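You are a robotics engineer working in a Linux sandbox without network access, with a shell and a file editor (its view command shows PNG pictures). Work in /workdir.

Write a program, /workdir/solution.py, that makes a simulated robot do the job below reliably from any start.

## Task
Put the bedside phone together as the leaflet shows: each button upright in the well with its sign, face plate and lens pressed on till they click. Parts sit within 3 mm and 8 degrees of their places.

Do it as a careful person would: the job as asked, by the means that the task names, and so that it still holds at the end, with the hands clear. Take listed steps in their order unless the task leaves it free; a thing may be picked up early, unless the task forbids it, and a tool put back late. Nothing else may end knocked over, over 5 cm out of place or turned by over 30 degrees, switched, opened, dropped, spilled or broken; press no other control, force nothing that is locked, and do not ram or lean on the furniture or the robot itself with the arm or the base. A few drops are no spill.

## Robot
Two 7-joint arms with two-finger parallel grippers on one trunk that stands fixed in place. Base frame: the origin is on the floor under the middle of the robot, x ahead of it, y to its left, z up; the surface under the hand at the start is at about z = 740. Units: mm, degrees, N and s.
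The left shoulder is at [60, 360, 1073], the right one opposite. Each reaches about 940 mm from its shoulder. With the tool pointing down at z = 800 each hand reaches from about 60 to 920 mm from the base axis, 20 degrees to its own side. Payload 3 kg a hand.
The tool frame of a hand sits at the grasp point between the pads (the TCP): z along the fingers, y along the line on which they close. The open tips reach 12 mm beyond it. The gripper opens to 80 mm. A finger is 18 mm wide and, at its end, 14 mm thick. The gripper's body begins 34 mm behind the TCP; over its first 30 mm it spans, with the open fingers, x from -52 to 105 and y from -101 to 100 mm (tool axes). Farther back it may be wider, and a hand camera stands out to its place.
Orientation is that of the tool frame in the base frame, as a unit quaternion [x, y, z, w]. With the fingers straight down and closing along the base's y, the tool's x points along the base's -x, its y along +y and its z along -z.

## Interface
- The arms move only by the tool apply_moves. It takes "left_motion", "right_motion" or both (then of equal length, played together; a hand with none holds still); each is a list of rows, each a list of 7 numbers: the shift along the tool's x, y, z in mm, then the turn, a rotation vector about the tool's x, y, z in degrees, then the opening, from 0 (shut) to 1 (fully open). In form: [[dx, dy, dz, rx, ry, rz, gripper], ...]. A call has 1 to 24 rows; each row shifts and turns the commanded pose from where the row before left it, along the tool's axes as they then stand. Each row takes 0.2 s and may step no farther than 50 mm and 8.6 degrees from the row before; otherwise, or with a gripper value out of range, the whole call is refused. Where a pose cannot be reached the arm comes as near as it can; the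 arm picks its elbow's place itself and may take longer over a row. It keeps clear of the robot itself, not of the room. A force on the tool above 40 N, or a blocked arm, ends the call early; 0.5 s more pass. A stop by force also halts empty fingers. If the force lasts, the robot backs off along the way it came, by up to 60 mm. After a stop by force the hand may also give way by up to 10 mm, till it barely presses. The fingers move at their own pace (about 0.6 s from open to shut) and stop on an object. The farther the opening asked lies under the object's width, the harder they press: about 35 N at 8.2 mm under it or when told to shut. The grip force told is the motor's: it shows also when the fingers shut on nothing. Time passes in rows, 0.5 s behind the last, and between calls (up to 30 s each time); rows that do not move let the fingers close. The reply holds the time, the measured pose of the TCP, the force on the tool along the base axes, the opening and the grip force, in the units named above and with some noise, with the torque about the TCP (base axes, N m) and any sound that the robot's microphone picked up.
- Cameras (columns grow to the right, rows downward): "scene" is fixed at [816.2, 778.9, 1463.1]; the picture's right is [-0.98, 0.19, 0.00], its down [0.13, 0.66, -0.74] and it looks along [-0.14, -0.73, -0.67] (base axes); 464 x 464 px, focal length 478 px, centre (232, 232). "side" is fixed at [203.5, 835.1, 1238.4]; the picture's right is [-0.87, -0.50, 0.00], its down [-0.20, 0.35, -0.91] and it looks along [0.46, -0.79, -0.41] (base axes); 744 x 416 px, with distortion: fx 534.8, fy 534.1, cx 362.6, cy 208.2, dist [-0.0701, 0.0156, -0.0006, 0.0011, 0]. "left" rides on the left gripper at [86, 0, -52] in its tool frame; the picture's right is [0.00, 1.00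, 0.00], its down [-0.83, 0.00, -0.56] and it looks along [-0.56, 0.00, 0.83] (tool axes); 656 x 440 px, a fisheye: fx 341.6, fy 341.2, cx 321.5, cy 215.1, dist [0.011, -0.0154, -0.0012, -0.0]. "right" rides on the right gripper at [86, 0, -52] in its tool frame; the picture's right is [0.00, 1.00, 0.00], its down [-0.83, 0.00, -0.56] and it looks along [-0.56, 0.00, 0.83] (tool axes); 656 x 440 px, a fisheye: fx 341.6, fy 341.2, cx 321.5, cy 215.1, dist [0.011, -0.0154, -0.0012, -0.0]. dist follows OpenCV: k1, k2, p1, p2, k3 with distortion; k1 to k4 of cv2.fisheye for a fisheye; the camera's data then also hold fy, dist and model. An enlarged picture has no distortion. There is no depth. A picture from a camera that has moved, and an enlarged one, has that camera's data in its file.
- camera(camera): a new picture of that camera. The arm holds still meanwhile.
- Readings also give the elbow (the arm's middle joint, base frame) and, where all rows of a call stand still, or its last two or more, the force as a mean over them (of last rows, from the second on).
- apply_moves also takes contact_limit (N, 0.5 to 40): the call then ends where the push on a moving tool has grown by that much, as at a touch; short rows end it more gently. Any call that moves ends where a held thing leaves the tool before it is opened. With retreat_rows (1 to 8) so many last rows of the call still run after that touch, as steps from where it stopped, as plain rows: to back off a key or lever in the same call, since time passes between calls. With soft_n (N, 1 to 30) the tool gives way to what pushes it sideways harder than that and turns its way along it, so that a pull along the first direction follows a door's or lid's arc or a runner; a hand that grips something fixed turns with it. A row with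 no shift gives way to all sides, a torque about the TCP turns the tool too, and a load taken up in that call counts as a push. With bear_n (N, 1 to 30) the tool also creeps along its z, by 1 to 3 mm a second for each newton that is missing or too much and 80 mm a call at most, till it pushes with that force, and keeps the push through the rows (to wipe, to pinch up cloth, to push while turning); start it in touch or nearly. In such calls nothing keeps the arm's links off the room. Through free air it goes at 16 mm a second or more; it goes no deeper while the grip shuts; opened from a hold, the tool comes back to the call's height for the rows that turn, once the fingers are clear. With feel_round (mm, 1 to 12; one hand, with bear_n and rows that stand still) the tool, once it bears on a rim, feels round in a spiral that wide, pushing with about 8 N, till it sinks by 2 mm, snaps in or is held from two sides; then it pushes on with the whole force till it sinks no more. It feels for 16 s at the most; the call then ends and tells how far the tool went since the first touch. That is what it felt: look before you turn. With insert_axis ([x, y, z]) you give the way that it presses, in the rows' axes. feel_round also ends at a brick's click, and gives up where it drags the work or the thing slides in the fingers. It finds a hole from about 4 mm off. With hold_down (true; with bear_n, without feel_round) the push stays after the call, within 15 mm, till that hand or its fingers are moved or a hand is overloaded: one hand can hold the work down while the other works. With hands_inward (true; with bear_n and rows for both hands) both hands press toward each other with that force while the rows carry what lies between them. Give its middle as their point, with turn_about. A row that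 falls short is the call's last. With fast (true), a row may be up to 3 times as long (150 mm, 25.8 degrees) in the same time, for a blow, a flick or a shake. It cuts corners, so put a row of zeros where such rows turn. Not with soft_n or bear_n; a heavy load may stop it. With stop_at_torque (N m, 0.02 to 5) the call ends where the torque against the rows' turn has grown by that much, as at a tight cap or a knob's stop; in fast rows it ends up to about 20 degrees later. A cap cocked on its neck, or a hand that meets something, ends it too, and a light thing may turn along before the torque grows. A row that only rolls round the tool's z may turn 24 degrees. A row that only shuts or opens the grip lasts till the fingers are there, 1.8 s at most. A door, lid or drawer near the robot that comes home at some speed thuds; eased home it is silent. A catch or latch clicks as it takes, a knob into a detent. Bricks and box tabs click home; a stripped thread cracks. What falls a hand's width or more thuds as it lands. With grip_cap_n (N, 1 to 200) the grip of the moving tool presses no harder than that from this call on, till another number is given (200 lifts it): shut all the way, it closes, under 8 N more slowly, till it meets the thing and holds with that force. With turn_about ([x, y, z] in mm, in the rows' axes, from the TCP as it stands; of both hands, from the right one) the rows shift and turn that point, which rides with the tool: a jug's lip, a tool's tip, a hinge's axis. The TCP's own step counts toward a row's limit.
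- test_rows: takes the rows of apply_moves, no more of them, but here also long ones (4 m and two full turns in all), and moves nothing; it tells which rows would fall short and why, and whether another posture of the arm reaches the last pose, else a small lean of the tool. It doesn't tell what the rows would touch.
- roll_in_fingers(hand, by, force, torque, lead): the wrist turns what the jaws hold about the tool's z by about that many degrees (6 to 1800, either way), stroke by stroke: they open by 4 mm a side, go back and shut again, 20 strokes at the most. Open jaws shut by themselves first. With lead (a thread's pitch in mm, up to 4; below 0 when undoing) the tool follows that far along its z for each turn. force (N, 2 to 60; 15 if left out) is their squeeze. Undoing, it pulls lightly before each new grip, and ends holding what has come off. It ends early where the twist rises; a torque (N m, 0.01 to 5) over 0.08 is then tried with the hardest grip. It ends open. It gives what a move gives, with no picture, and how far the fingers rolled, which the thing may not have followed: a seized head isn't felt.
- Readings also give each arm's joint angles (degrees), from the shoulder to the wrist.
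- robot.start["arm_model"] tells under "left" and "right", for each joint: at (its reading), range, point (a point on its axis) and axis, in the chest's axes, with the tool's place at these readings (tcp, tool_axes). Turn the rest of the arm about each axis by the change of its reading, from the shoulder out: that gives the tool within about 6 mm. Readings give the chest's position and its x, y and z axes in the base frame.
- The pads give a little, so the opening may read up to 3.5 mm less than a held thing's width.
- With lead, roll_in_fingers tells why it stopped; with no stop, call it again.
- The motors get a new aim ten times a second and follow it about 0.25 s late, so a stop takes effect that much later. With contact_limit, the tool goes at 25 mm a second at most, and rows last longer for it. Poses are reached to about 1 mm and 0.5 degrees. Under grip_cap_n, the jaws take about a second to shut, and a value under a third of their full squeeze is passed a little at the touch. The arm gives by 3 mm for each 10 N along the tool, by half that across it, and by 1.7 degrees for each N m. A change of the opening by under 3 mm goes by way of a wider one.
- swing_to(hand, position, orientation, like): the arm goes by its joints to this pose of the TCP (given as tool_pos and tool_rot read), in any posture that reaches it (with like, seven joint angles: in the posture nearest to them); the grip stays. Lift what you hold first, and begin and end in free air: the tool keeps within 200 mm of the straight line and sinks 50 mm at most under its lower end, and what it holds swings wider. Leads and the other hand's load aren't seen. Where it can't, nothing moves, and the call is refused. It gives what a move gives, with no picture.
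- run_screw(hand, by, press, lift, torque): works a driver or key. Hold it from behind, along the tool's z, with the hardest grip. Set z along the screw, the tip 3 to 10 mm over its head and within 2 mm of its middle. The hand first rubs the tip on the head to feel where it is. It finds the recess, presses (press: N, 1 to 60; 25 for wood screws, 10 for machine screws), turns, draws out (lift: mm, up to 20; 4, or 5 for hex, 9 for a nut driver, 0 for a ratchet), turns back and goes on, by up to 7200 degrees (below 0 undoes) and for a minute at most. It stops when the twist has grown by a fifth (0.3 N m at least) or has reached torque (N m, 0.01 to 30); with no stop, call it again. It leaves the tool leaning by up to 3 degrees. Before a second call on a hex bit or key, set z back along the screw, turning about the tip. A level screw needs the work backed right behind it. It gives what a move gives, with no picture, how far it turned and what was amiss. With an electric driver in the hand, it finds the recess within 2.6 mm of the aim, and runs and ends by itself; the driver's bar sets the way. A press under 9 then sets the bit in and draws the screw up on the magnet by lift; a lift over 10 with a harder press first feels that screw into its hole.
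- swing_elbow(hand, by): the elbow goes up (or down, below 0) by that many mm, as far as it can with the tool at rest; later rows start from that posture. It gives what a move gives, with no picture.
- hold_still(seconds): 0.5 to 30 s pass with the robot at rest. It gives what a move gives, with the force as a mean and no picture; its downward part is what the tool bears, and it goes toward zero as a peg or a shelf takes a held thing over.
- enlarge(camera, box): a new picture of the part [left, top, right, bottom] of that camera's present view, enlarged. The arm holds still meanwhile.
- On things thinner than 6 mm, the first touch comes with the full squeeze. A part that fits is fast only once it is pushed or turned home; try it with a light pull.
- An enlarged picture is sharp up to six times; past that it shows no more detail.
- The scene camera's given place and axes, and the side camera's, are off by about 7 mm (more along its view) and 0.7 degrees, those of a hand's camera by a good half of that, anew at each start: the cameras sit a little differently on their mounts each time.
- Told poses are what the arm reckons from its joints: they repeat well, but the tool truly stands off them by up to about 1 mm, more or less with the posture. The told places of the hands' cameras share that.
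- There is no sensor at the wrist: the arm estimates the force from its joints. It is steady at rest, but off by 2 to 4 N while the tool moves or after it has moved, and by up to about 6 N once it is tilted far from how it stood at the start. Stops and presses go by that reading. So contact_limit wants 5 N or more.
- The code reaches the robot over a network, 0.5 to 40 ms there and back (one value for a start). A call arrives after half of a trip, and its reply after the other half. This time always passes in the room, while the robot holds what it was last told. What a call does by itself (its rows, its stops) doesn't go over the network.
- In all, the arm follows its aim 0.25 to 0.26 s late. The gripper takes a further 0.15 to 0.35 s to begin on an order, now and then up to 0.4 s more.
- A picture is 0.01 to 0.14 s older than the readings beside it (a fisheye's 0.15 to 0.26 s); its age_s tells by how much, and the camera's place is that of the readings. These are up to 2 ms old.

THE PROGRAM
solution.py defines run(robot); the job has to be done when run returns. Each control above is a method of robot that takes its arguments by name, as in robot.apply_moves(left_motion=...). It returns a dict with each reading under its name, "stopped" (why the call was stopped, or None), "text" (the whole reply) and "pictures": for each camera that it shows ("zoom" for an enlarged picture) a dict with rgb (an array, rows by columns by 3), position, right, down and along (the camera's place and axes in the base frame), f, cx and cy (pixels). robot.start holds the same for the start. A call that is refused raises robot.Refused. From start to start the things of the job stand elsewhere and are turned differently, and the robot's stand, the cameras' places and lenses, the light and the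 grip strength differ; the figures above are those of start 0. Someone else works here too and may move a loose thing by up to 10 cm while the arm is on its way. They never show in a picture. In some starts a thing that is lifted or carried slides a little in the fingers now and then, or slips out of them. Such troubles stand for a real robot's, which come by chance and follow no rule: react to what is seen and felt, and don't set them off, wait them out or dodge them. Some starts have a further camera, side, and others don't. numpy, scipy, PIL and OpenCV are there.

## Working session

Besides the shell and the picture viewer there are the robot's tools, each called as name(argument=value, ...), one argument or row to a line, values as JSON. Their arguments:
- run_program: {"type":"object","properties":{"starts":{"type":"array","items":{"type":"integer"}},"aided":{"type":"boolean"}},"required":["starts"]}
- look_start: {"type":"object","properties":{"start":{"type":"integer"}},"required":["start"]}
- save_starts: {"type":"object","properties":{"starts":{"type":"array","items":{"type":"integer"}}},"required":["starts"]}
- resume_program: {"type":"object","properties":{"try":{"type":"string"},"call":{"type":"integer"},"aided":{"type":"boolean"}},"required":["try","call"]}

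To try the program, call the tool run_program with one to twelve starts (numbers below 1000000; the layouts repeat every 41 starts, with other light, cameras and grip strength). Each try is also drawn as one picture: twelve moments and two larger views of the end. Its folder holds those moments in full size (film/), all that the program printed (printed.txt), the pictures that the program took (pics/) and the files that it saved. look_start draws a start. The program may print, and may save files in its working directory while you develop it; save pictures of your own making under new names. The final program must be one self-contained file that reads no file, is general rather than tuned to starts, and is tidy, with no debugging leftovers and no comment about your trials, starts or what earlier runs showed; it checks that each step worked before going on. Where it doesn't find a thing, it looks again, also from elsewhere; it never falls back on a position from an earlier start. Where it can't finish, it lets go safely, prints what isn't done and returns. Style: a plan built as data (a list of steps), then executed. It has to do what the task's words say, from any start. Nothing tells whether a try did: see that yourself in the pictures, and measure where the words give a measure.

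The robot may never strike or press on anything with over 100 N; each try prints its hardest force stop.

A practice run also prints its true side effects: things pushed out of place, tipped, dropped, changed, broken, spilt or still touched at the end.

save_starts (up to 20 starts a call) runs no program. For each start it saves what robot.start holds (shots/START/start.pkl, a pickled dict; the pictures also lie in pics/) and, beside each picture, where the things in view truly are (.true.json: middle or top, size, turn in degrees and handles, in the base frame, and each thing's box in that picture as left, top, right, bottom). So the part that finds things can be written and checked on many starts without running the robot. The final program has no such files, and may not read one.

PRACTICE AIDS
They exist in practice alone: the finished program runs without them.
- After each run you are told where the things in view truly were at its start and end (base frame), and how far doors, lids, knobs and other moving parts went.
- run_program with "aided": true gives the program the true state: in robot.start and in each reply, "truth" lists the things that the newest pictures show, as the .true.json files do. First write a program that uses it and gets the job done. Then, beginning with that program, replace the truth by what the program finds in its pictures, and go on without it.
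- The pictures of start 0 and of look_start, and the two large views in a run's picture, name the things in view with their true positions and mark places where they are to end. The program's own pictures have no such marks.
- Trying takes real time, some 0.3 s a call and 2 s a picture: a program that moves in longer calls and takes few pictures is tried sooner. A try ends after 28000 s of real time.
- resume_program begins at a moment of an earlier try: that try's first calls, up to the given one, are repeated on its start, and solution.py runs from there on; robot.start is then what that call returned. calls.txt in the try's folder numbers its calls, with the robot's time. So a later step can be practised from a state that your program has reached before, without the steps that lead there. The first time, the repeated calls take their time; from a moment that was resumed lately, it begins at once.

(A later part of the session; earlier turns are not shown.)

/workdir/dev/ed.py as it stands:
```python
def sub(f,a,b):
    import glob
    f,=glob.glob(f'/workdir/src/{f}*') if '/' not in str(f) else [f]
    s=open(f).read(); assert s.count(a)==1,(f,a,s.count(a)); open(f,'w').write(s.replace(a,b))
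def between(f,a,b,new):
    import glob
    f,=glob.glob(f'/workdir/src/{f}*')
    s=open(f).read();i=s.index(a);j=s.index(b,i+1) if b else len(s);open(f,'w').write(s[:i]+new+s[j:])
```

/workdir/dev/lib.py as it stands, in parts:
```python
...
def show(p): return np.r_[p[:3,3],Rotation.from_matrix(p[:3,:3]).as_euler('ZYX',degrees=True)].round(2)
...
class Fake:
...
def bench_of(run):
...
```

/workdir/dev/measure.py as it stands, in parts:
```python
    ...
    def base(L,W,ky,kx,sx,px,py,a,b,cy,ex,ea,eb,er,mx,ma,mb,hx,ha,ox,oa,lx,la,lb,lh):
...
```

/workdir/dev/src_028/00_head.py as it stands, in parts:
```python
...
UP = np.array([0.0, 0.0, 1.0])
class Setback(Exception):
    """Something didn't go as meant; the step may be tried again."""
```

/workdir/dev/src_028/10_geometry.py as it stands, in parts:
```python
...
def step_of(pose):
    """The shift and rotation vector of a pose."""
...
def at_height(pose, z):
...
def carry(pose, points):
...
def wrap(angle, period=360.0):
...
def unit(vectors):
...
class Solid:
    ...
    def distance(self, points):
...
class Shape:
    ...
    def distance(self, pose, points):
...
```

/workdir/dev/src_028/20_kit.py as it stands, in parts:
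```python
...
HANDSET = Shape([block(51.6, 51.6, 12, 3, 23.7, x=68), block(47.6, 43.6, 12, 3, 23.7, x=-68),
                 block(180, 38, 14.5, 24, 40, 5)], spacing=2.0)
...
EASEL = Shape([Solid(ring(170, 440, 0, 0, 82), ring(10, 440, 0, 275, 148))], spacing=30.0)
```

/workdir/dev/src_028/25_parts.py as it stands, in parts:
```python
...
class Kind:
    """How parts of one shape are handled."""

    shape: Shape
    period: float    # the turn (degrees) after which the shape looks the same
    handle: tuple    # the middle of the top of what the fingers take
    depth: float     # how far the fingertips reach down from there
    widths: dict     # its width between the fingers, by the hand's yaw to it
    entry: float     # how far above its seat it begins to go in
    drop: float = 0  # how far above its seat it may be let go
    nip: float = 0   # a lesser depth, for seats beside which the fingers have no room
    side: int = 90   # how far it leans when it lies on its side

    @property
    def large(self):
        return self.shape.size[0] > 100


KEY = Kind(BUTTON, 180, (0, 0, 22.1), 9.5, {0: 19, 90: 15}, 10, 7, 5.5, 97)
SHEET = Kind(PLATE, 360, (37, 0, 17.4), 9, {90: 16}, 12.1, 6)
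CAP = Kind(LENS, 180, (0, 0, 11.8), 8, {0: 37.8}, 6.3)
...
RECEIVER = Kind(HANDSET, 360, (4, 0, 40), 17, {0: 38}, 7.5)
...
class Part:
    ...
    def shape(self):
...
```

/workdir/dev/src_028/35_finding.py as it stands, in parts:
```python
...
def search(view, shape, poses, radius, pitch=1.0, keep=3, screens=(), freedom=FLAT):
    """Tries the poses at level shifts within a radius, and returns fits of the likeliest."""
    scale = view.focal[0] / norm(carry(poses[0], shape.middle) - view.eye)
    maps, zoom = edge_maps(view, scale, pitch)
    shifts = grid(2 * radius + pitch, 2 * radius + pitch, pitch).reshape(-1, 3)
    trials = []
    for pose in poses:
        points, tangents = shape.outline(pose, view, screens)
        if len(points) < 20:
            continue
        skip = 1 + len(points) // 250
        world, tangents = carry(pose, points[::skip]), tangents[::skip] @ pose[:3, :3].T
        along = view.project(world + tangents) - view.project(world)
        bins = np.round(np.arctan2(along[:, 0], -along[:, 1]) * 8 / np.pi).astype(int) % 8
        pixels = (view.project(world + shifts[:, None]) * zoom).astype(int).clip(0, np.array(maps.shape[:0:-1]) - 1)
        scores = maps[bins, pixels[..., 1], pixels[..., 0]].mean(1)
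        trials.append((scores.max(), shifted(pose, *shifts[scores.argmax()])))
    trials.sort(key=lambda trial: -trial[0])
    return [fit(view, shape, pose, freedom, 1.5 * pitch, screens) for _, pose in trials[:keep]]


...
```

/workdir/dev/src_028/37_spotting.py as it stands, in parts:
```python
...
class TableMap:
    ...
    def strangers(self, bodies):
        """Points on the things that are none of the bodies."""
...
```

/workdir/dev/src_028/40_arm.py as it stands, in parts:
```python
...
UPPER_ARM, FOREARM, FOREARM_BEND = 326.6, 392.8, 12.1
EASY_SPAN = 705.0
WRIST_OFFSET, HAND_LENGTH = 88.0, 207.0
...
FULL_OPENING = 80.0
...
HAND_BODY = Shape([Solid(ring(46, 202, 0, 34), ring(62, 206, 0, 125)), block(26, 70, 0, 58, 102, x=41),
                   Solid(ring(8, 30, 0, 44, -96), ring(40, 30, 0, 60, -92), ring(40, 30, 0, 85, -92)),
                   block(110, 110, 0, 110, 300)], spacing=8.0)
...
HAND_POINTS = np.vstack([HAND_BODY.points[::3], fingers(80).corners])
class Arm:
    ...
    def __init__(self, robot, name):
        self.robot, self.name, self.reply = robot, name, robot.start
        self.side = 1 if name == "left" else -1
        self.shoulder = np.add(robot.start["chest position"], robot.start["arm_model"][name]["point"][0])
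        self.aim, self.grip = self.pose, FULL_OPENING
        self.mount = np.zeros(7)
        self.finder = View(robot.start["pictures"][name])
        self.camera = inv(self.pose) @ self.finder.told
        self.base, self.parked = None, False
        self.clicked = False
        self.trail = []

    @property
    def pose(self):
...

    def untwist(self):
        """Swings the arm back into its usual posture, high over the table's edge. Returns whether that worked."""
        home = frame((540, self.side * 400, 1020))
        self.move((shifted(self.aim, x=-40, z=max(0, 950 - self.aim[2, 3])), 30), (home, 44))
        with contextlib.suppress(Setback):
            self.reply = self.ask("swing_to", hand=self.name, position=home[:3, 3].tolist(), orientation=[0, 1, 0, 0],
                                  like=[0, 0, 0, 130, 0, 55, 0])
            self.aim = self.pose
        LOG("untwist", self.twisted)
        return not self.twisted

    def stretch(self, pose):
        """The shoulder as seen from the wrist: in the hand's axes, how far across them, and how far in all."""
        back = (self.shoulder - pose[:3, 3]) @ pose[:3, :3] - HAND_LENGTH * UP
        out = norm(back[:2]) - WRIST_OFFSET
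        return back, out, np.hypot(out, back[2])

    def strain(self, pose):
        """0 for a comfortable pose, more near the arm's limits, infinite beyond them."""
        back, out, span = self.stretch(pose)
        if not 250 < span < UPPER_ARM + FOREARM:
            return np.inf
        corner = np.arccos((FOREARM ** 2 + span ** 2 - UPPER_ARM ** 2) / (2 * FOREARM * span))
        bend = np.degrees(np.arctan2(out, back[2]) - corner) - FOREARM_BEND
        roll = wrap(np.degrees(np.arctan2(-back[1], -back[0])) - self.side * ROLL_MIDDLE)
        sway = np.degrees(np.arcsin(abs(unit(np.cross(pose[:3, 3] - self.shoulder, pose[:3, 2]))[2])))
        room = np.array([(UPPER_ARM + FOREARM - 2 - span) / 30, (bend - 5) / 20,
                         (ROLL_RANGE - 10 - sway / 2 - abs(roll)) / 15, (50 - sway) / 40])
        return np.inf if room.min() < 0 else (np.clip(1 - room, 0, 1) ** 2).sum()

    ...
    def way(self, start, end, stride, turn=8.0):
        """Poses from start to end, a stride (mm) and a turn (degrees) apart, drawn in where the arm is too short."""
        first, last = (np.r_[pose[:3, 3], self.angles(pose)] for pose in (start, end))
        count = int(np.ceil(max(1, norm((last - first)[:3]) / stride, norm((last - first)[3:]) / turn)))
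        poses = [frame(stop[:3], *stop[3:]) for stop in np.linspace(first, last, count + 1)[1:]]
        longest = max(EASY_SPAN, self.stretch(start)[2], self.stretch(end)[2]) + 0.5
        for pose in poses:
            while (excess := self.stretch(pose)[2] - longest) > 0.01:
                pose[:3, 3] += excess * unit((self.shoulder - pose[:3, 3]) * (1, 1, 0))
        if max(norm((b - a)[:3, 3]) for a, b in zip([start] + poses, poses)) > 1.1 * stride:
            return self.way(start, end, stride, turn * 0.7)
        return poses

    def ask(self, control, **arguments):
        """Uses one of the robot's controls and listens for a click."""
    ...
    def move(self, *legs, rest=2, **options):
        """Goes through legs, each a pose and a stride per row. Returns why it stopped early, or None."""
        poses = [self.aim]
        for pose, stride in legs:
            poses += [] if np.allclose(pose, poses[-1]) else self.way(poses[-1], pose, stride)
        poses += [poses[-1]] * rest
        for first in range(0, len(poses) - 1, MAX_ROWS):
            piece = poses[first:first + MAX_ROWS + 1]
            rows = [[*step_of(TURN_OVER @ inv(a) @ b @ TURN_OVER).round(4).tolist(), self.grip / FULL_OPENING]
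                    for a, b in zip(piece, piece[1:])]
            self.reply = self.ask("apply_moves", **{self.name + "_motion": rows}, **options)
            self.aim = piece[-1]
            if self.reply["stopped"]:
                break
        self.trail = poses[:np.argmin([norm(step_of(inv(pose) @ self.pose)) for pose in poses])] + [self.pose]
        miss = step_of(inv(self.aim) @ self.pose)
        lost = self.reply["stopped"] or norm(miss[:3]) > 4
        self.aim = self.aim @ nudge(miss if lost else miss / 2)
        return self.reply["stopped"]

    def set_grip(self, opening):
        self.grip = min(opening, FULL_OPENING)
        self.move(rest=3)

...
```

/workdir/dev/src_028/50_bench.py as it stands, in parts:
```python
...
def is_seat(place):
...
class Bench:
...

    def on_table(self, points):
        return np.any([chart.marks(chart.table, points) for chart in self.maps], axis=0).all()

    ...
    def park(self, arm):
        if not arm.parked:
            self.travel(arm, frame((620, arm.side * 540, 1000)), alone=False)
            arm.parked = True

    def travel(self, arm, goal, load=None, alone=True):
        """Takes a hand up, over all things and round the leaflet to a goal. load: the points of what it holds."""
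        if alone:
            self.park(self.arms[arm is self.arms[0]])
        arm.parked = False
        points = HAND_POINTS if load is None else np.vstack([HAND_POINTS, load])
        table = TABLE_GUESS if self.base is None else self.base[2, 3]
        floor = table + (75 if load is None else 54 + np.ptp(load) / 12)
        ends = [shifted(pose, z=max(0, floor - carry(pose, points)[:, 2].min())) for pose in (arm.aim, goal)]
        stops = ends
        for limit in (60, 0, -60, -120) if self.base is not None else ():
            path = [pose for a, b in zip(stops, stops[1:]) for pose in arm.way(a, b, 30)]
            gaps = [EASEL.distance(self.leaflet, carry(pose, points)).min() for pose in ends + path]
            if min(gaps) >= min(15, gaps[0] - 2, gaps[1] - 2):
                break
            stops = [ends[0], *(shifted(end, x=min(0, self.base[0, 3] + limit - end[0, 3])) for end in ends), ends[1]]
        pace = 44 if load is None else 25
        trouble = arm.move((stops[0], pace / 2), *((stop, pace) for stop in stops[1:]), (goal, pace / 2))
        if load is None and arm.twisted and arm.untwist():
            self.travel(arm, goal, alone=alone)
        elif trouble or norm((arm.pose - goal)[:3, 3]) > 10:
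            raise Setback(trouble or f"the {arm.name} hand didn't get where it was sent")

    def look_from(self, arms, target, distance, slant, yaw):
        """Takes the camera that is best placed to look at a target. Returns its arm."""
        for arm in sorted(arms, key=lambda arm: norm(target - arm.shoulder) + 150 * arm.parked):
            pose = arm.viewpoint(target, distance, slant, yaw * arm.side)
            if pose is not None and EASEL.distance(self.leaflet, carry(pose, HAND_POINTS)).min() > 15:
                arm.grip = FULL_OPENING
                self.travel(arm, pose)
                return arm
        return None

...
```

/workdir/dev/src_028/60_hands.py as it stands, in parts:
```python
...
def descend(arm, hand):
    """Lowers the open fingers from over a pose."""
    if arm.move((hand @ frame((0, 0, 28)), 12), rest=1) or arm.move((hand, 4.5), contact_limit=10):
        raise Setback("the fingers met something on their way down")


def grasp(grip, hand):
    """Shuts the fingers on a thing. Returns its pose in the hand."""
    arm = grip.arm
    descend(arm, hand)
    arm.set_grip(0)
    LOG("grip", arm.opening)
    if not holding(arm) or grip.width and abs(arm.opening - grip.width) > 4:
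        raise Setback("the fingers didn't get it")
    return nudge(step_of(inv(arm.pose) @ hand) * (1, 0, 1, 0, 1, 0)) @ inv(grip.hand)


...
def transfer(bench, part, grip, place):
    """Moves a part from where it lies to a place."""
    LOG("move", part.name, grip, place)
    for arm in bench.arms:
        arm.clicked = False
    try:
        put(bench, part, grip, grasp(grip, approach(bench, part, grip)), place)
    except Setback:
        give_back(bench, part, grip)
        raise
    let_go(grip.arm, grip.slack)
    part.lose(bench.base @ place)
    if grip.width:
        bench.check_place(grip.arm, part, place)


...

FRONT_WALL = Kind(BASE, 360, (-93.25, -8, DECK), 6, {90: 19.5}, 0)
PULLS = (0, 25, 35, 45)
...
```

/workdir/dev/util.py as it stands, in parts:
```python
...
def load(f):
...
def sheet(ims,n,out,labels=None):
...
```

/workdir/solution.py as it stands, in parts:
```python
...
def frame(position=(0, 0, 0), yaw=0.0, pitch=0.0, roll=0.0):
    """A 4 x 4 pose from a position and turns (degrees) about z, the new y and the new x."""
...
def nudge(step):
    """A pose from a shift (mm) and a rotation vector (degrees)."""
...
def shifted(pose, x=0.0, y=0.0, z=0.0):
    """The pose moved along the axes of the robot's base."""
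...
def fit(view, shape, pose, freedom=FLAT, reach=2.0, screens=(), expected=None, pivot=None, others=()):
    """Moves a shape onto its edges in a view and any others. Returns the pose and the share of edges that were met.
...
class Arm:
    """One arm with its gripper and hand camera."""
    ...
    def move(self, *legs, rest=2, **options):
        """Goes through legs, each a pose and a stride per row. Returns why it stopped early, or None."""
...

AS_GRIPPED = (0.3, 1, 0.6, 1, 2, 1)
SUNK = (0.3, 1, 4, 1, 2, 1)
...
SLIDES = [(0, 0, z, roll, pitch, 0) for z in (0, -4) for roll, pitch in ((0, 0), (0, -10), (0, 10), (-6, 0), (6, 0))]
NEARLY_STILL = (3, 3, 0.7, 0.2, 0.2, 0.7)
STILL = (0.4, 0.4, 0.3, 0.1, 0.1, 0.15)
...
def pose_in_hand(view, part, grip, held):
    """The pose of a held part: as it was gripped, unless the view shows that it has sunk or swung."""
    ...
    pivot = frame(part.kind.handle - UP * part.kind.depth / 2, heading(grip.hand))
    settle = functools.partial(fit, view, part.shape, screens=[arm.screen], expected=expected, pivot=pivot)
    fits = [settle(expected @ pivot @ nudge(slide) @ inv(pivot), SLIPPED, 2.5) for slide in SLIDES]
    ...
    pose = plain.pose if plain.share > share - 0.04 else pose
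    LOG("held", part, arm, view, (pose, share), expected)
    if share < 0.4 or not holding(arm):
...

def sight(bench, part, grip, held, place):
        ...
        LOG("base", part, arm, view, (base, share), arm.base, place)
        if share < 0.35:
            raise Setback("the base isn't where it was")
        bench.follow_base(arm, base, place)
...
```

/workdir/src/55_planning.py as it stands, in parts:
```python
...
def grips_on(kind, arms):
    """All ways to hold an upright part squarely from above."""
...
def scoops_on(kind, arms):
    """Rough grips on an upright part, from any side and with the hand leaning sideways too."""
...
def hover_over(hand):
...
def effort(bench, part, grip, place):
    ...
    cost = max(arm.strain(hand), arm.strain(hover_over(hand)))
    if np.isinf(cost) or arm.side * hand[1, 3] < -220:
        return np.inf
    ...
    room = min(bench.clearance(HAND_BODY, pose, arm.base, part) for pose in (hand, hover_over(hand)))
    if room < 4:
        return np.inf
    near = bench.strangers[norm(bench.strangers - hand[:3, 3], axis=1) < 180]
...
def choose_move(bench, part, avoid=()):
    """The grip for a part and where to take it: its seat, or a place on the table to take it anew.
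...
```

```bash
cd /workdir && python - <<'E'
import sys;sys.path.insert(0,'dev')
from ed import *
between('60','AS_GRIPPED =','NEARLY_STILL','''# How a part may sit in the fingers (as gripped, sunk or swung): its freedom, the doubt in that, and slides to try.
HOLDS = [((1.5, 1, 1.5, 1, 2, 1), 0.0, [(0, y, z, 0, 0, 0) for y in (-1.5, 0, 1.5) for z in (-1.5, 0, 1.5)]),
         ((1.5, 1, 4, 1, 2, 1), 0.06, [(0, y, z, 0, 0, 0) for y in (-1.5, 0, 1.5) for z in (-3, -4.5, -6, -7.5)]),
         ((3, 1, 4, 4, 10, 1), 0.1, [(0, 0, z, roll, pitch, 0) for z in (1, -2, -5)
                                     for roll, pitch in ((0, -8), (0, 8), (0, -16), (0, 16), (-5, 0), (5, 0))])]
''')
between('60','    settle = functools.partial(fit','    LOG("held"','''    fits = [(fit(view, part.shape, expected @ pivot @ nudge(slide) @ inv(pivot), freedom, 1.5 + 10 * doubt,
                 [arm.screen], expected, pivot), doubt) for freedom, doubt, slides in HOLDS for slide in slides]
    (pose, share), _ = max(fits, key=lambda item: item[0].share - item[1])
''')
sub('60','if share < 0.35:\n','if share < (0.28 if norm((base @ place - arm.base @ place)[:2, 3]) < 2 else 0.36):\n')
E
cat runs/02[2-8]_*/log.txt | grep -o 'base#[0-9]* 0\.[0-9]*' | awk '{print $2}' | sort | head -12 | tr '\n' ' '
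cat > dev/t7.py <<'E'
def LOG(*a): pass
def run(robot):
    arm=Arm.__new__(Arm);arm.robot,arm.name,arm.reply,arm.side,arm.shoulder,arm.clicked=robot,'left',robot.start,1,np.array([60,360,1073.]),False
    arm.aim=arm.pose;h=arm.pose
    def say(): r=arm.reply;print(r['clock'],r['left_tool_pos'],r['left_opening'],r['left_finger_force'],r.get('heard'),r['stopped'])
    arm.grip=0;arm.move(rest=3,**OPT);say()
    if EASE: arm.grip=arm.opening-EASE;arm.move(rest=3);say()
    g=frame((675,134,843),-180)
    arm.move((shifted(h,z=69),12.5),(g,25));say()
    for k in range(3):
        r=robot.camera(camera='left');print(r.get('heard'))
E
(cat src/[0-4]*.py; echo "OPT={};EASE=0"; cat dev/t7.py) > solution.py; sed -n 349,352p runs/028_start22/calls.txt | cut -c1-200
```

```text
0.37 0.42 0.42 0.43 0.44 0.45 0.46 0.47 0.47 0.47 0.47 0.47 349 597.0 s apply_moves
350 598.5 s apply_moves
351 601.3 s apply_moves
352 603.0 s apply_moves
```

resume_program(
  try="028_start22",
  call=349,
)

```text
start 22: the program ran to its end; ended at 601 s after 5 calls; force stops 0; side effects: none; picture: runs/029_start22/film.png
truly, at the start (base frame, mm): one button middle [528.0, -261.0, 751.0], turned 13.0 degrees; two button middle [668.0, -130.0, 751.0], turned -49.0 degrees; three button middle [776.0, -191.0, 751.0], turned 138.0 degrees; four button middle [711.0, -68.0, 751.0], turned -114.0 degrees; five button middle [488.0, -38.0, 751.0], turned -162.0 degrees; six button middle [451.0, 21.0, 751.0], turned -94.0 degrees; seven button middle [559.0, -349.0, 751.0], turned 93.0 degrees; eight button middle [689.0, -344.0, 751.0], turned -20.0 degrees; nine button middle [831.0, -313.0, 751.0], turned 63.0 degrees; star button middle [529.0, -222.0, 751.0],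 turned 20.0 degrees; zero button middle [582.0, -218.0, 751.0], turned 127.0 degrees; hash button middle [483.0, -127.0, 751.0], turned 68.0 degrees; red service button middle [757.0, -97.0, 751.0], turned -12.0 degrees; green service button middle [482.0, 272.0, 751.0], turned 11.0 degrees; blue service button middle [538.0, -5.0, 751.0], turned 93.0 degrees; hook plunger middle [796.0, 193.0, 752.0], turned -104.0 degrees
truly, at the end (base frame, mm): one button middle [672.0, 62.0, 771.0], turned -90.0 degrees; two button middle [673.0, 35.0, 771.0], turned -90.0 degrees; three button middle [673.0, 6.0, 771.0], turned -89.0 degrees; four button middle [649.0, 62.0, 771.0], turned -90.0 degrees; five button middle [648.0, 35.0, 771.0], turned -90.0 degrees; six button middle [649.0, 6.0, 771.0], turned -90.0 degrees; seven button middle [625.0, 63.0, 771.0], turned -90.0 degrees; eight button middle [625.0, 35.0, 771.0], turned -90.0 degrees; nine button middle [625.0, 6.0, 771.0], turned -90.0 degrees; star button middle [600.0, 63.0, 771.0], turned -90.0 degrees; zero button middle [601.0, 34.0, 771.0], turned -88.0 degrees; hash button middle [601.0, 6.0, 771.0], turned -89.0 degrees; red service button middle [733.0, 63.0, 771.0], turned -90.0 degrees; green service button middle [733.0, 35.0, 771.0], turned 90.0 degrees; blue service button middle [732.0, 6.0, 771.0], turned 90.0 degrees; hook plunger middle [700.0, 134.0, 770.0], turned -90.0 degrees
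598.5 [719.3, 394.0, 774.6] 37.6 43.1 None None
601.3 [711.8, 344.0, 843.5] 0.0 33.0 None stopped in row 12 (left hand): the held thing left the tool; the commanded pose is now the measured one
None
None
None
```

```bash
cd /workdir && ls runs/029_start22 runs/029_start22/pics runs/029_start22/film; (cat src/[0-4]*.py; echo "OPT={'grip_cap_n':12};EASE=0"; cat dev/t7.py) > solution.py
```

```text
runs/029_start22:
calls.txt
film
film.png
pics
printed.txt
solution.py

runs/029_start22/film:
00_0s.png
01_30s.png
02_59s.png
03_85s.png
04_112s.png
05_149s.png
06_202s.png
07_256s.png
08_322s.png
09_403s.png
10_502s.png
11_601s.png

runs/029_start22/pics:
397_left.json
397_left.png
398_left.json
398_left.png
399_left.json
399_left.png
```

View /workdir/runs/029_start22/film.png

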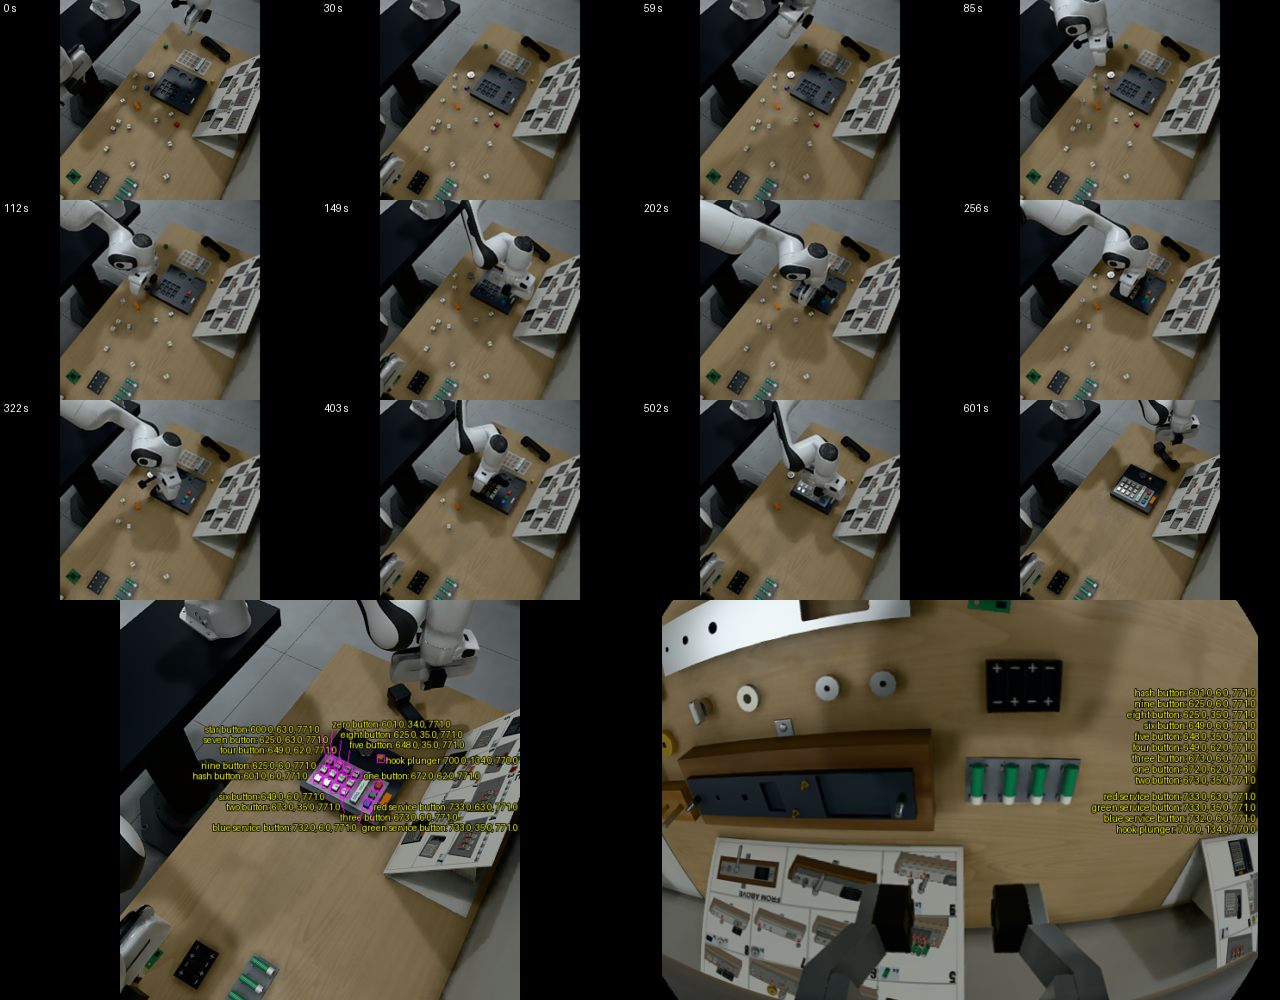

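resume_program(
  try="028_start22",
  call=349,
)

```text
start 22: the program ran to its end; ended at 606 s after 6 calls; force stops 0; side effects: phone handset is still touched; picture: runs/030_start22/film.png
truly, at the start (base frame, mm): one button middle [528.0, -261.0, 751.0], turned 13.0 degrees; two button middle [668.0, -130.0, 751.0], turned -49.0 degrees; three button middle [776.0, -191.0, 751.0], turned 138.0 degrees; four button middle [711.0, -68.0, 751.0], turned -114.0 degrees; five button middle [488.0, -38.0, 751.0], turned -162.0 degrees; six button middle [451.0, 21.0, 751.0], turned -94.0 degrees; seven button middle [559.0, -349.0, 751.0], turned 93.0 degrees; eight button middle [689.0, -344.0, 751.0], turned -20.0 degrees; nine button middle [831.0, -313.0, 751.0], turned 63.0 degrees; star button middle [529.0, -222.0, 751.0], turned 20.0 degrees; zero button middle [582.0, -218.0, 751.0], turned 127.0 degrees; hash button middle [483.0, -127.0, 751.0], turned 68.0 degrees; red service button middle [757.0, -97.0, 751.0], turned -12.0 degrees; green service button middle [482.0, 272.0, 751.0], turned 11.0 degrees; blue service button middle [538.0, -5.0, 751.0], turned 93.0 degrees; hook plunger middle [796.0, 193.0, 752.0], turned -104.0 degrees
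truly, at the end (base frame, mm): one button middle [672.0, 62.0, 771.0], turned -90.0 degrees; two button middle [673.0, 35.0, 771.0], turned -90.0 degrees; three button middle [673.0, 6.0, 771.0], turned -89.0 degrees; four button middle [649.0, 62.0, 771.0], turned -90.0 degrees; five button middle [648.0, 35.0, 771.0], turned -90.0 degrees; six button middle [649.0, 6.0, 771.0], turned -90.0 degrees; seven button middle [625.0, 63.0, 771.0], turned -90.0 degrees; eight button middle [625.0, 35.0, 771.0], turned -90.0 degrees; nine button middle [625.0, 6.0, 771.0], turned -90.0 degrees; star button middle [600.0, 63.0, 771.0], turned -90.0 degrees; zero button middle [601.0, 34.0, 771.0], turned -88.0 degrees; hash button middle [601.0, 6.0, 771.0], turned -89.0 degrees; red service button middle [733.0, 63.0, 771.0], turned -90.0 degrees; green service button middle [733.0, 35.0, 771.0], turned 90.0 degrees; blue service button middle [732.0, 6.0, 771.0], turned 90.0 degrees; hook plunger middle [700.0, 134.0, 770.0], turned -90.0 degrees
599.1 [719.3, 394.0, 774.6] 37.9 12.4 None None
606.0 [675.6, 134.0, 843.9] 37.9 12.3 None None
None
None
None
```

```bash
cd /workdir && (cat src/[0-4]*.py; echo "OPT={};EASE=3"; cat dev/t7.py) > solution.py
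```

```text
(no output)
```

resume_program(
  try="028_start22",
  call=349,
)

```text
start 22: the program ran to its end; ended at 607 s after 7 calls; force stops 0; side effects: phone handset is still touched; picture: runs/031_start22/film.png
truly, at the start (base frame, mm): one button middle [528.0, -261.0, 751.0], turned 13.0 degrees; two button middle [668.0, -130.0, 751.0], turned -49.0 degrees; three button middle [776.0, -191.0, 751.0], turned 138.0 degrees; four button middle [711.0, -68.0, 751.0], turned -114.0 degrees; five button middle [488.0, -38.0, 751.0], turned -162.0 degrees; six button middle [451.0, 21.0, 751.0], turned -94.0 degrees; seven button middle [559.0, -349.0, 751.0], turned 93.0 degrees; eight button middle [689.0, -344.0, 751.0], turned -20.0 degrees; nine button middle [831.0, -313.0, 751.0], turned 63.0 degrees; star button middle [529.0, -222.0, 751.0], turned 20.0 degrees; zero button middle [582.0, -218.0, 751.0], turned 127.0 degrees; hash button middle [483.0, -127.0, 751.0], turned 68.0 degrees; red service button middle [757.0, -97.0, 751.0], turned -12.0 degrees; green service button middle [482.0, 272.0, 751.0], turned 11.0 degrees; blue service button middle [538.0, -5.0, 751.0], turned 93.0 degrees; hook plunger middle [796.0, 193.0, 752.0], turned -104.0 degrees
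truly, at the end (base frame, mm): one button middle [672.0, 62.0, 771.0], turned -90.0 degrees; two button middle [673.0, 35.0, 771.0], turned -90.0 degrees; three button middle [673.0, 6.0, 771.0], turned -89.0 degrees; four button middle [649.0, 62.0, 771.0], turned -90.0 degrees; five button middle [648.0, 35.0, 771.0], turned -90.0 degrees; six button middle [649.0, 6.0, 771.0], turned -90.0 degrees; seven button middle [625.0, 63.0, 771.0], turned -90.0 degrees; eight button middle [625.0, 35.0, 771.0], turned -90.0 degrees; nine button middle [625.0, 6.0, 771.0], turned -90.0 degrees; star button middle [600.0, 63.0, 771.0], turned -90.0 degrees; zero button middle [601.0, 34.0, 771.0], turned -88.0 degrees; hash button middle [601.0, 6.0, 771.0], turned -89.0 degrees; red service button middle [733.0, 63.0, 771.0], turned -90.0 degrees; green service button middle [733.0, 35.0, 771.0], turned 90.0 degrees; blue service button middle [732.0, 6.0, 771.0], turned 90.0 degrees; hook plunger middle [700.0, 134.0, 770.0], turned -90.0 degrees
598.5 [719.3, 394.0, 774.6] 37.6 43.1 None None
599.6 [719.4, 393.9, 774.6] 37.8 26.0 None None
606.5 [676.4, 134.0, 843.5] 37.6 25.9 None None
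None
None
None
```

```bash
cd /workdir; cat > dev/last.py <<'E'
import sys,glob,cv2
sys.path.insert(0,'dev')
from util import sheet
R=sorted(r for a in sys.argv[1:] for r in glob.glob(a))
sheet([cv2.resize(cv2.imread(sorted(glob.glob(r+'/pics/*.png'))[-1])[::-1,::-1,::-1],(492,330)) for r in R],min(3,len(R)),'pics/a.png',R)
E
python dev/last.py 'runs/029*' 'runs/03*'
```

```text
(no output)
```

View /workdir/pics/a.png

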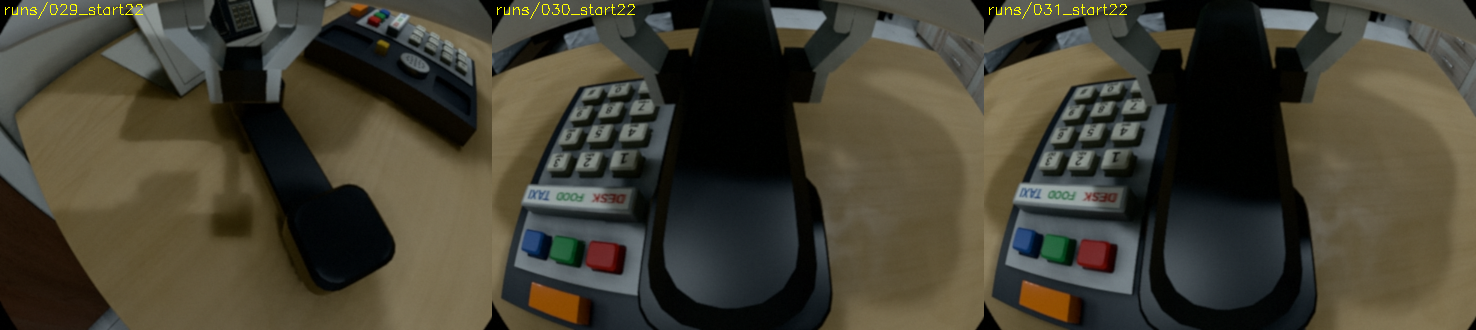

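```bash
cd /workdir && cat > dev/g2.py <<'E'
from lib import *
print(np.array(Fake.start['arm_model']['left']['range']).tolist())
b,P=bench_of('runs/028_start20');b.strangers=np.load('runs/028_start20/strangers.npy')
h=b.parts['handset'];h.pose=P[101][4];print(show(h.pose))
a=b.arms[0];print('span at J4=163',a.stretch(frame((246,316,776),-112,53,-19))[1:])
for name,G in(('on',grips_on(RECEIVER,[a])),('scoop',list(scoops_on(RECEIVER,[a])))):
    out=[]
    for g in G:
        hand=h.pose@g.hand;own=HAND_BODY.distance(g.hand,HANDSET.points).min()
        out.append((min(a.stretch(hand)[2],a.stretch(hover_over(hand))[2]),own,a.strain(hand),a.strain(hover_over(hand)),*show(g.hand)[3:]))
    out=np.array(sorted(out,reverse=True));print(name);print(out[out[:,1]>(-99 if name=='on' else 2)][:8].round(1))
E
python dev/g2.py
```

```text
[[-164.0, 164.0], [-99.0, 99.0], [-164.0, 164.0], [6.0, 174.0], [-164.0, 164.0], [-33.0, 179.0], [-209.0, 119.0]]
[245.86 322.5  739.29 -96.48   0.     0.  ]
span at J4=163 (np.float64(240.62316471815433), np.float64(252.83288366703633))
on
[[233.4  -7.3   inf   0.2   0.   54.    0. ]
 [209.9  -8.1   inf   inf 180.   54.    0. ]
 [209.   -0.1   inf   inf   0.   46.    0. ]
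 [187.6   0.1   inf   inf 180.   46.    0. ]
 [187.    7.8   inf   inf   0.   38.    0. ]
 [171.1  11.7   inf   inf 180.  -32.    0. ]
 [165.4   8.    inf   inf 180.   38.    0. ]
 [164.7  12.7   inf   inf   0.   30.    0. ]]
scoop
[[ 240.4    3.9    inf    0.1  -16.3   34.8  -27.1]
 [ 230.5    6.6    inf    inf  166.8  -29.4   25.5]
 [ 227.4    7.6    inf    inf  -12.2   27.6  -25. ]
 [ 225.9    8.1    inf    inf  168.3  -26.7   24.8]
 [ 222.7    3.4    inf    inf -163.7   34.8   27.1]
 [ 220.4   10.2    inf    inf  170.1  -23.1   24. ]
 [ 215.1    4.7    inf    inf   13.2  -29.4  -25.5]
 [ 214.4   12.6    inf    inf   -7.8   18.5  -23.3]]
```

```bash
cd /workdir && python - <<'E'
import sys;sys.path.insert(0,'dev')
from ed import *
sub('20',"    side: int = 90   # how far it leans when it lies on its side\n","    side: int = 90   # how far it leans when it lies on its side\n    grip: int = 12   # how hard (N) the fingers squeeze it\n")
sub('20',"{90: 16}, 12.1, 6)","{90: 16}, 12.1, 6, grip=20)")
sub('60',"6, {90: 19.5}, 0)","6, {90: 19.5}, 0, grip=35)")
sub('40','''    def set_grip(self, opening):
        self.grip = min(opening, FULL_OPENING)
        self.move(rest=3)''','''    def check_arrival(self, goal, tolerance):
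        """Raises a setback, and keeps off that pose from now on, if the hand has fallen short of a goal."""
        if norm((self.pose - goal)[:3, 3]) > tolerance:
            self.barred.append(inv(goal))
            raise Setback(f"the {self.name} hand didn't get where it was sent")

    def set_grip(self, opening, **options):
        self.grip = min(opening, FULL_OPENING)
        self.move(rest=3, **options)''')
sub('40','''            if self.reply["stopped"]:
                break''','''            if self.reply["stopped"] or norm((self.pose - self.aim)[:3, 3]) > 10:
                break''')
sub('40',"        self.trail = []\n","        self.trail, self.barred = [], []\n")
between('40','    def untwist','    def stretch','''    def reset(self):
        """Swings the arm back into its usual posture, high over the table. Returns whether that worked."""
        home = frame((540, self.side * 400, 1020))
        clear = shifted(self.aim, *60 * unit((home - self.aim)[:3, 3]))
        self.move((clear, 20), (at_height(clear, max(950, clear[2, 3])), 30), (home, 44))
        with contextlib.suppress(Setback):
            self.reply = self.ask("swing_to", hand=self.name, position=home[:3, 3].tolist(), orientation=[0, 1, 0, 0],
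                                  like=[0, 0, 0, 130, 0, 55, 0])
            self.aim = self.pose
        LOG("untwist", self.twisted)
        return not self.twisted

''')
sub('40',"        if not 250 < span < UPPER_ARM + FOREARM:\n","        near_barred = any(norm(step_of(back @ pose) / (50, 50, 50, 20, 20, 20)) < 1 for back in self.barred)\n        if near_barred or not LEAST_SPAN < span < UPPER_ARM + FOREARM:\n")
sub('40',"EASY_SPAN = 705.0","LEAST_SPAN, EASY_SPAN = 205.0, 705.0")
sub('40',"- 2 - span) / 30, (bend - 5) / 20,","- 2 - span) / 30, (span - LEAST_SPAN) / 80, (bend - 5) / 20,")
sub('40','''        for pose in poses:
            while (excess := self.stretch(pose)[2] - longest) > 0.01:
                pose[:3, 3] += excess * unit((self.shoulder - pose[:3, 3]) * (1, 1, 0))
''','''        shortest = min(2 * LEAST_SPAN - 130, self.stretch(start)[2], self.stretch(end)[2]) - 0.5
        for pose in poses:
            while abs(excess := (span := self.stretch(pose)[2]) - np.clip(span, shortest, longest)) > 0.01:
                pose[:3, 3] += excess * unit((self.shoulder - carry(pose, HAND_LENGTH * UP)) * (1, 1, 0))
''')
sub('40',"2 * LEAST_SPAN - 130","SNUG_SPAN")
sub('40',"LEAST_SPAN, EASY_SPAN = 205.0, 705.0","LEAST_SPAN, SNUG_SPAN, EASY_SPAN = 205.0, 280.0, 705.0")
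sub('40',"apart, drawn in where the arm is too short.","apart, bent to stay in the arm's reach.")
sub('50','''        if load is None and arm.twisted and arm.untwist():
            self.travel(arm, goal, alone=alone)
        elif trouble or norm((arm.pose - goal)[:3, 3]) > 10:
            raise Setback(trouble or f"the {arm.name} hand didn't get where it was sent")
''','''        if trouble:
            raise Setback(trouble)
        if load is None and first and (arm.twisted or norm((arm.pose - goal)[:3, 3]) > 10):
            arm.reset()
            self.travel(arm, goal, alone=alone, first=False)
        arm.check_arrival(goal, 10)
''')
sub('50',"load=None, alone=True):","load=None, alone=True, first=True):")
sub('40','high over the table. Returns whether that worked."""','high over the table."""')
sub('40','        return not self.twisted\n','')
sub('50',"frame((620, arm.side * 540, 1000))","frame((630, arm.side * 540, 1045))")
sub('50','''    def on_table(self, points):''','''    def cramped(self, hand):
        """Whether a hand would come too near the stand of an arm."""
        stands = [arm.shoulder + rise * UP for arm in self.arms for rise in range(-300, 101, 50)]
        return HAND_BODY.distance(hand, stands).min() < 90

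    def on_table(self, points):''')
sub('50','''            if pose is not None and EASEL.distance(self.leaflet, carry(pose, HAND_POINTS)).min() > 15:
''','''            if pose is None or self.cramped(pose):
                continue
            if EASEL.distance(self.leaflet, carry(pose, HAND_POINTS)).min() > 15:
''')
sub('55',"arm.side * hand[1, 3] < -220:","arm.side * hand[1, 3] < -220 or bench.cramped(hand) or bench.cramped(hover_over(hand)):")
sub('55','''    if room < 4:
''','''    if room < 4 or HAND_BODY.distance(grip.hand, part.shape.points).min() < 2:
''')
sub('60','''        raise Setback("the fingers met something on their way down")
''','''        raise Setback("the fingers met something on their way down")
    arm.check_arrival(hand, 4)
''')
sub('60','def grasp(grip, hand):','def grasp(kind, grip, hand):')
sub('60','    arm.set_grip(0)\n','    arm.set_grip(0, grip_cap_n=kind.grip)\n')
sub('60','grasp(grip, approach','grasp(part.kind, grip, approach')
sub('60','        grasp(grip, hand)','        grasp(FRONT_WALL, grip, hand)')
E
cat > dev/g2.py <<'E'
from lib import *
import time
b,P=bench_of('runs/028_start20');b.strangers=np.load('runs/028_start20/strangers.npy')
stands=[arm.shoulder + rise * UP for arm in b.arms for rise in range(-300, 101, 50)]
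print('stuck',HAND_BODY.distance(frame((293,-198,802),-150,53,-18),stands).min(),'others',np.sort([HAND_BODY.distance(e[5],stands).min() for e in P if e[0]!='fallen'])[:6])
rng=np.random.default_rng(0)
for name,x in(('handset',246),('face plate',265),('5',235),('sounder',235),('lens',235)):
  h=b.parts[name];was=h.seated;h.seated=False
  for y in (322,-340,0):
    for yaw in (-96,-70,-110,80,*(() if h.kind.large else (0,45))):
        h.pose=frame((x+(20 if abs(wrap(yaw-90,180))>15 and h.kind.large else 0),y,b.base[2,3]),yaw);t=time.time()
        try: g,pl=choose_move(b,h);r=f'{g.arm.name[0]}{show(g.hand)[4:].round().astype(int)}{"S" if is_seat(pl) else ""}'
        except Setback: r=f'NONE({y},{yaw})'
        print(r,end=' ')
  print(name);h.seated=was
  if not was: h.pose=None
E
time python dev/g2.py
```

```text
stuck 18.578804844660112 others [ 99.35 159.7  177.15 182.04 195.86 201.82]
NONE(322,-96) NONE(322,-70) NONE(322,-110) NONE(322,80) NONE(-340,-96) NONE(-340,-70) NONE(-340,-110) NONE(-340,80) l[10  0]S l[10  0]S r[10  0]S r[10  0]S handset
NONE(322,-96) l[-25   0]S NONE(322,-110) l[30  0]S r[38  0]S r[30  0]S r[30  0]S NONE(-340,80) l[-10   0]S r[10  0]S l[-10   0]S l[20  0]S face plate
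NONE(322,-96) NONE(322,-70) NONE(322,-110) l[38  0]S l[38  0]S l[46  0]S r[46  0]S r[46  0]S r[46  0]S NONE(-340,80) r[46  0]S r[46  0]S r[20  0]S r[10  0]S r[20  0]S r[10  0]S r[10  0]S r[10  0]S 5
l[38  0]S l[38  0]S l[38  0]S l[38  0]S l[38  0]S l[38  0]S r[38  0]S r[46  0]S r[38  0]S r[46  0]S r[38  0]S r[38  0]S r[10  0]S r[-10   0]S r[10  0]S r[-10   0]S r[10  0]S r[10  0]S sounder
NONE(322,-96) NONE(322,-70) NONE(322,-110) NONE(322,80) NONE(322,0) NONE(322,45) NONE(-340,-96) NONE(-340,-70) NONE(-340,-110) NONE(-340,80) NONE(-340,0) NONE(-340,45) r[30  0]S r[30  0]S r[10  0]S r[20  0]S r[20  0]S l[10  0]S lensTraceback (most recent call last):
  File "<stdin>", line 3, in <module>
  File "/workdir/dev/ed.py", line 4, in sub
    s=open(f).read(); assert s.count(a)==1,(f,a,s.count(a)); open(f,'w').write(s.replace(a,b))
                             ^^^^^^^^^^^^^
AssertionError: ('/workdir/src/20_kit.py', '    side: int = 90   # how far it leans when it lies on its side\n', 0)

real	2m3.255s
user	2m3.325s
sys	0m0.096s
```

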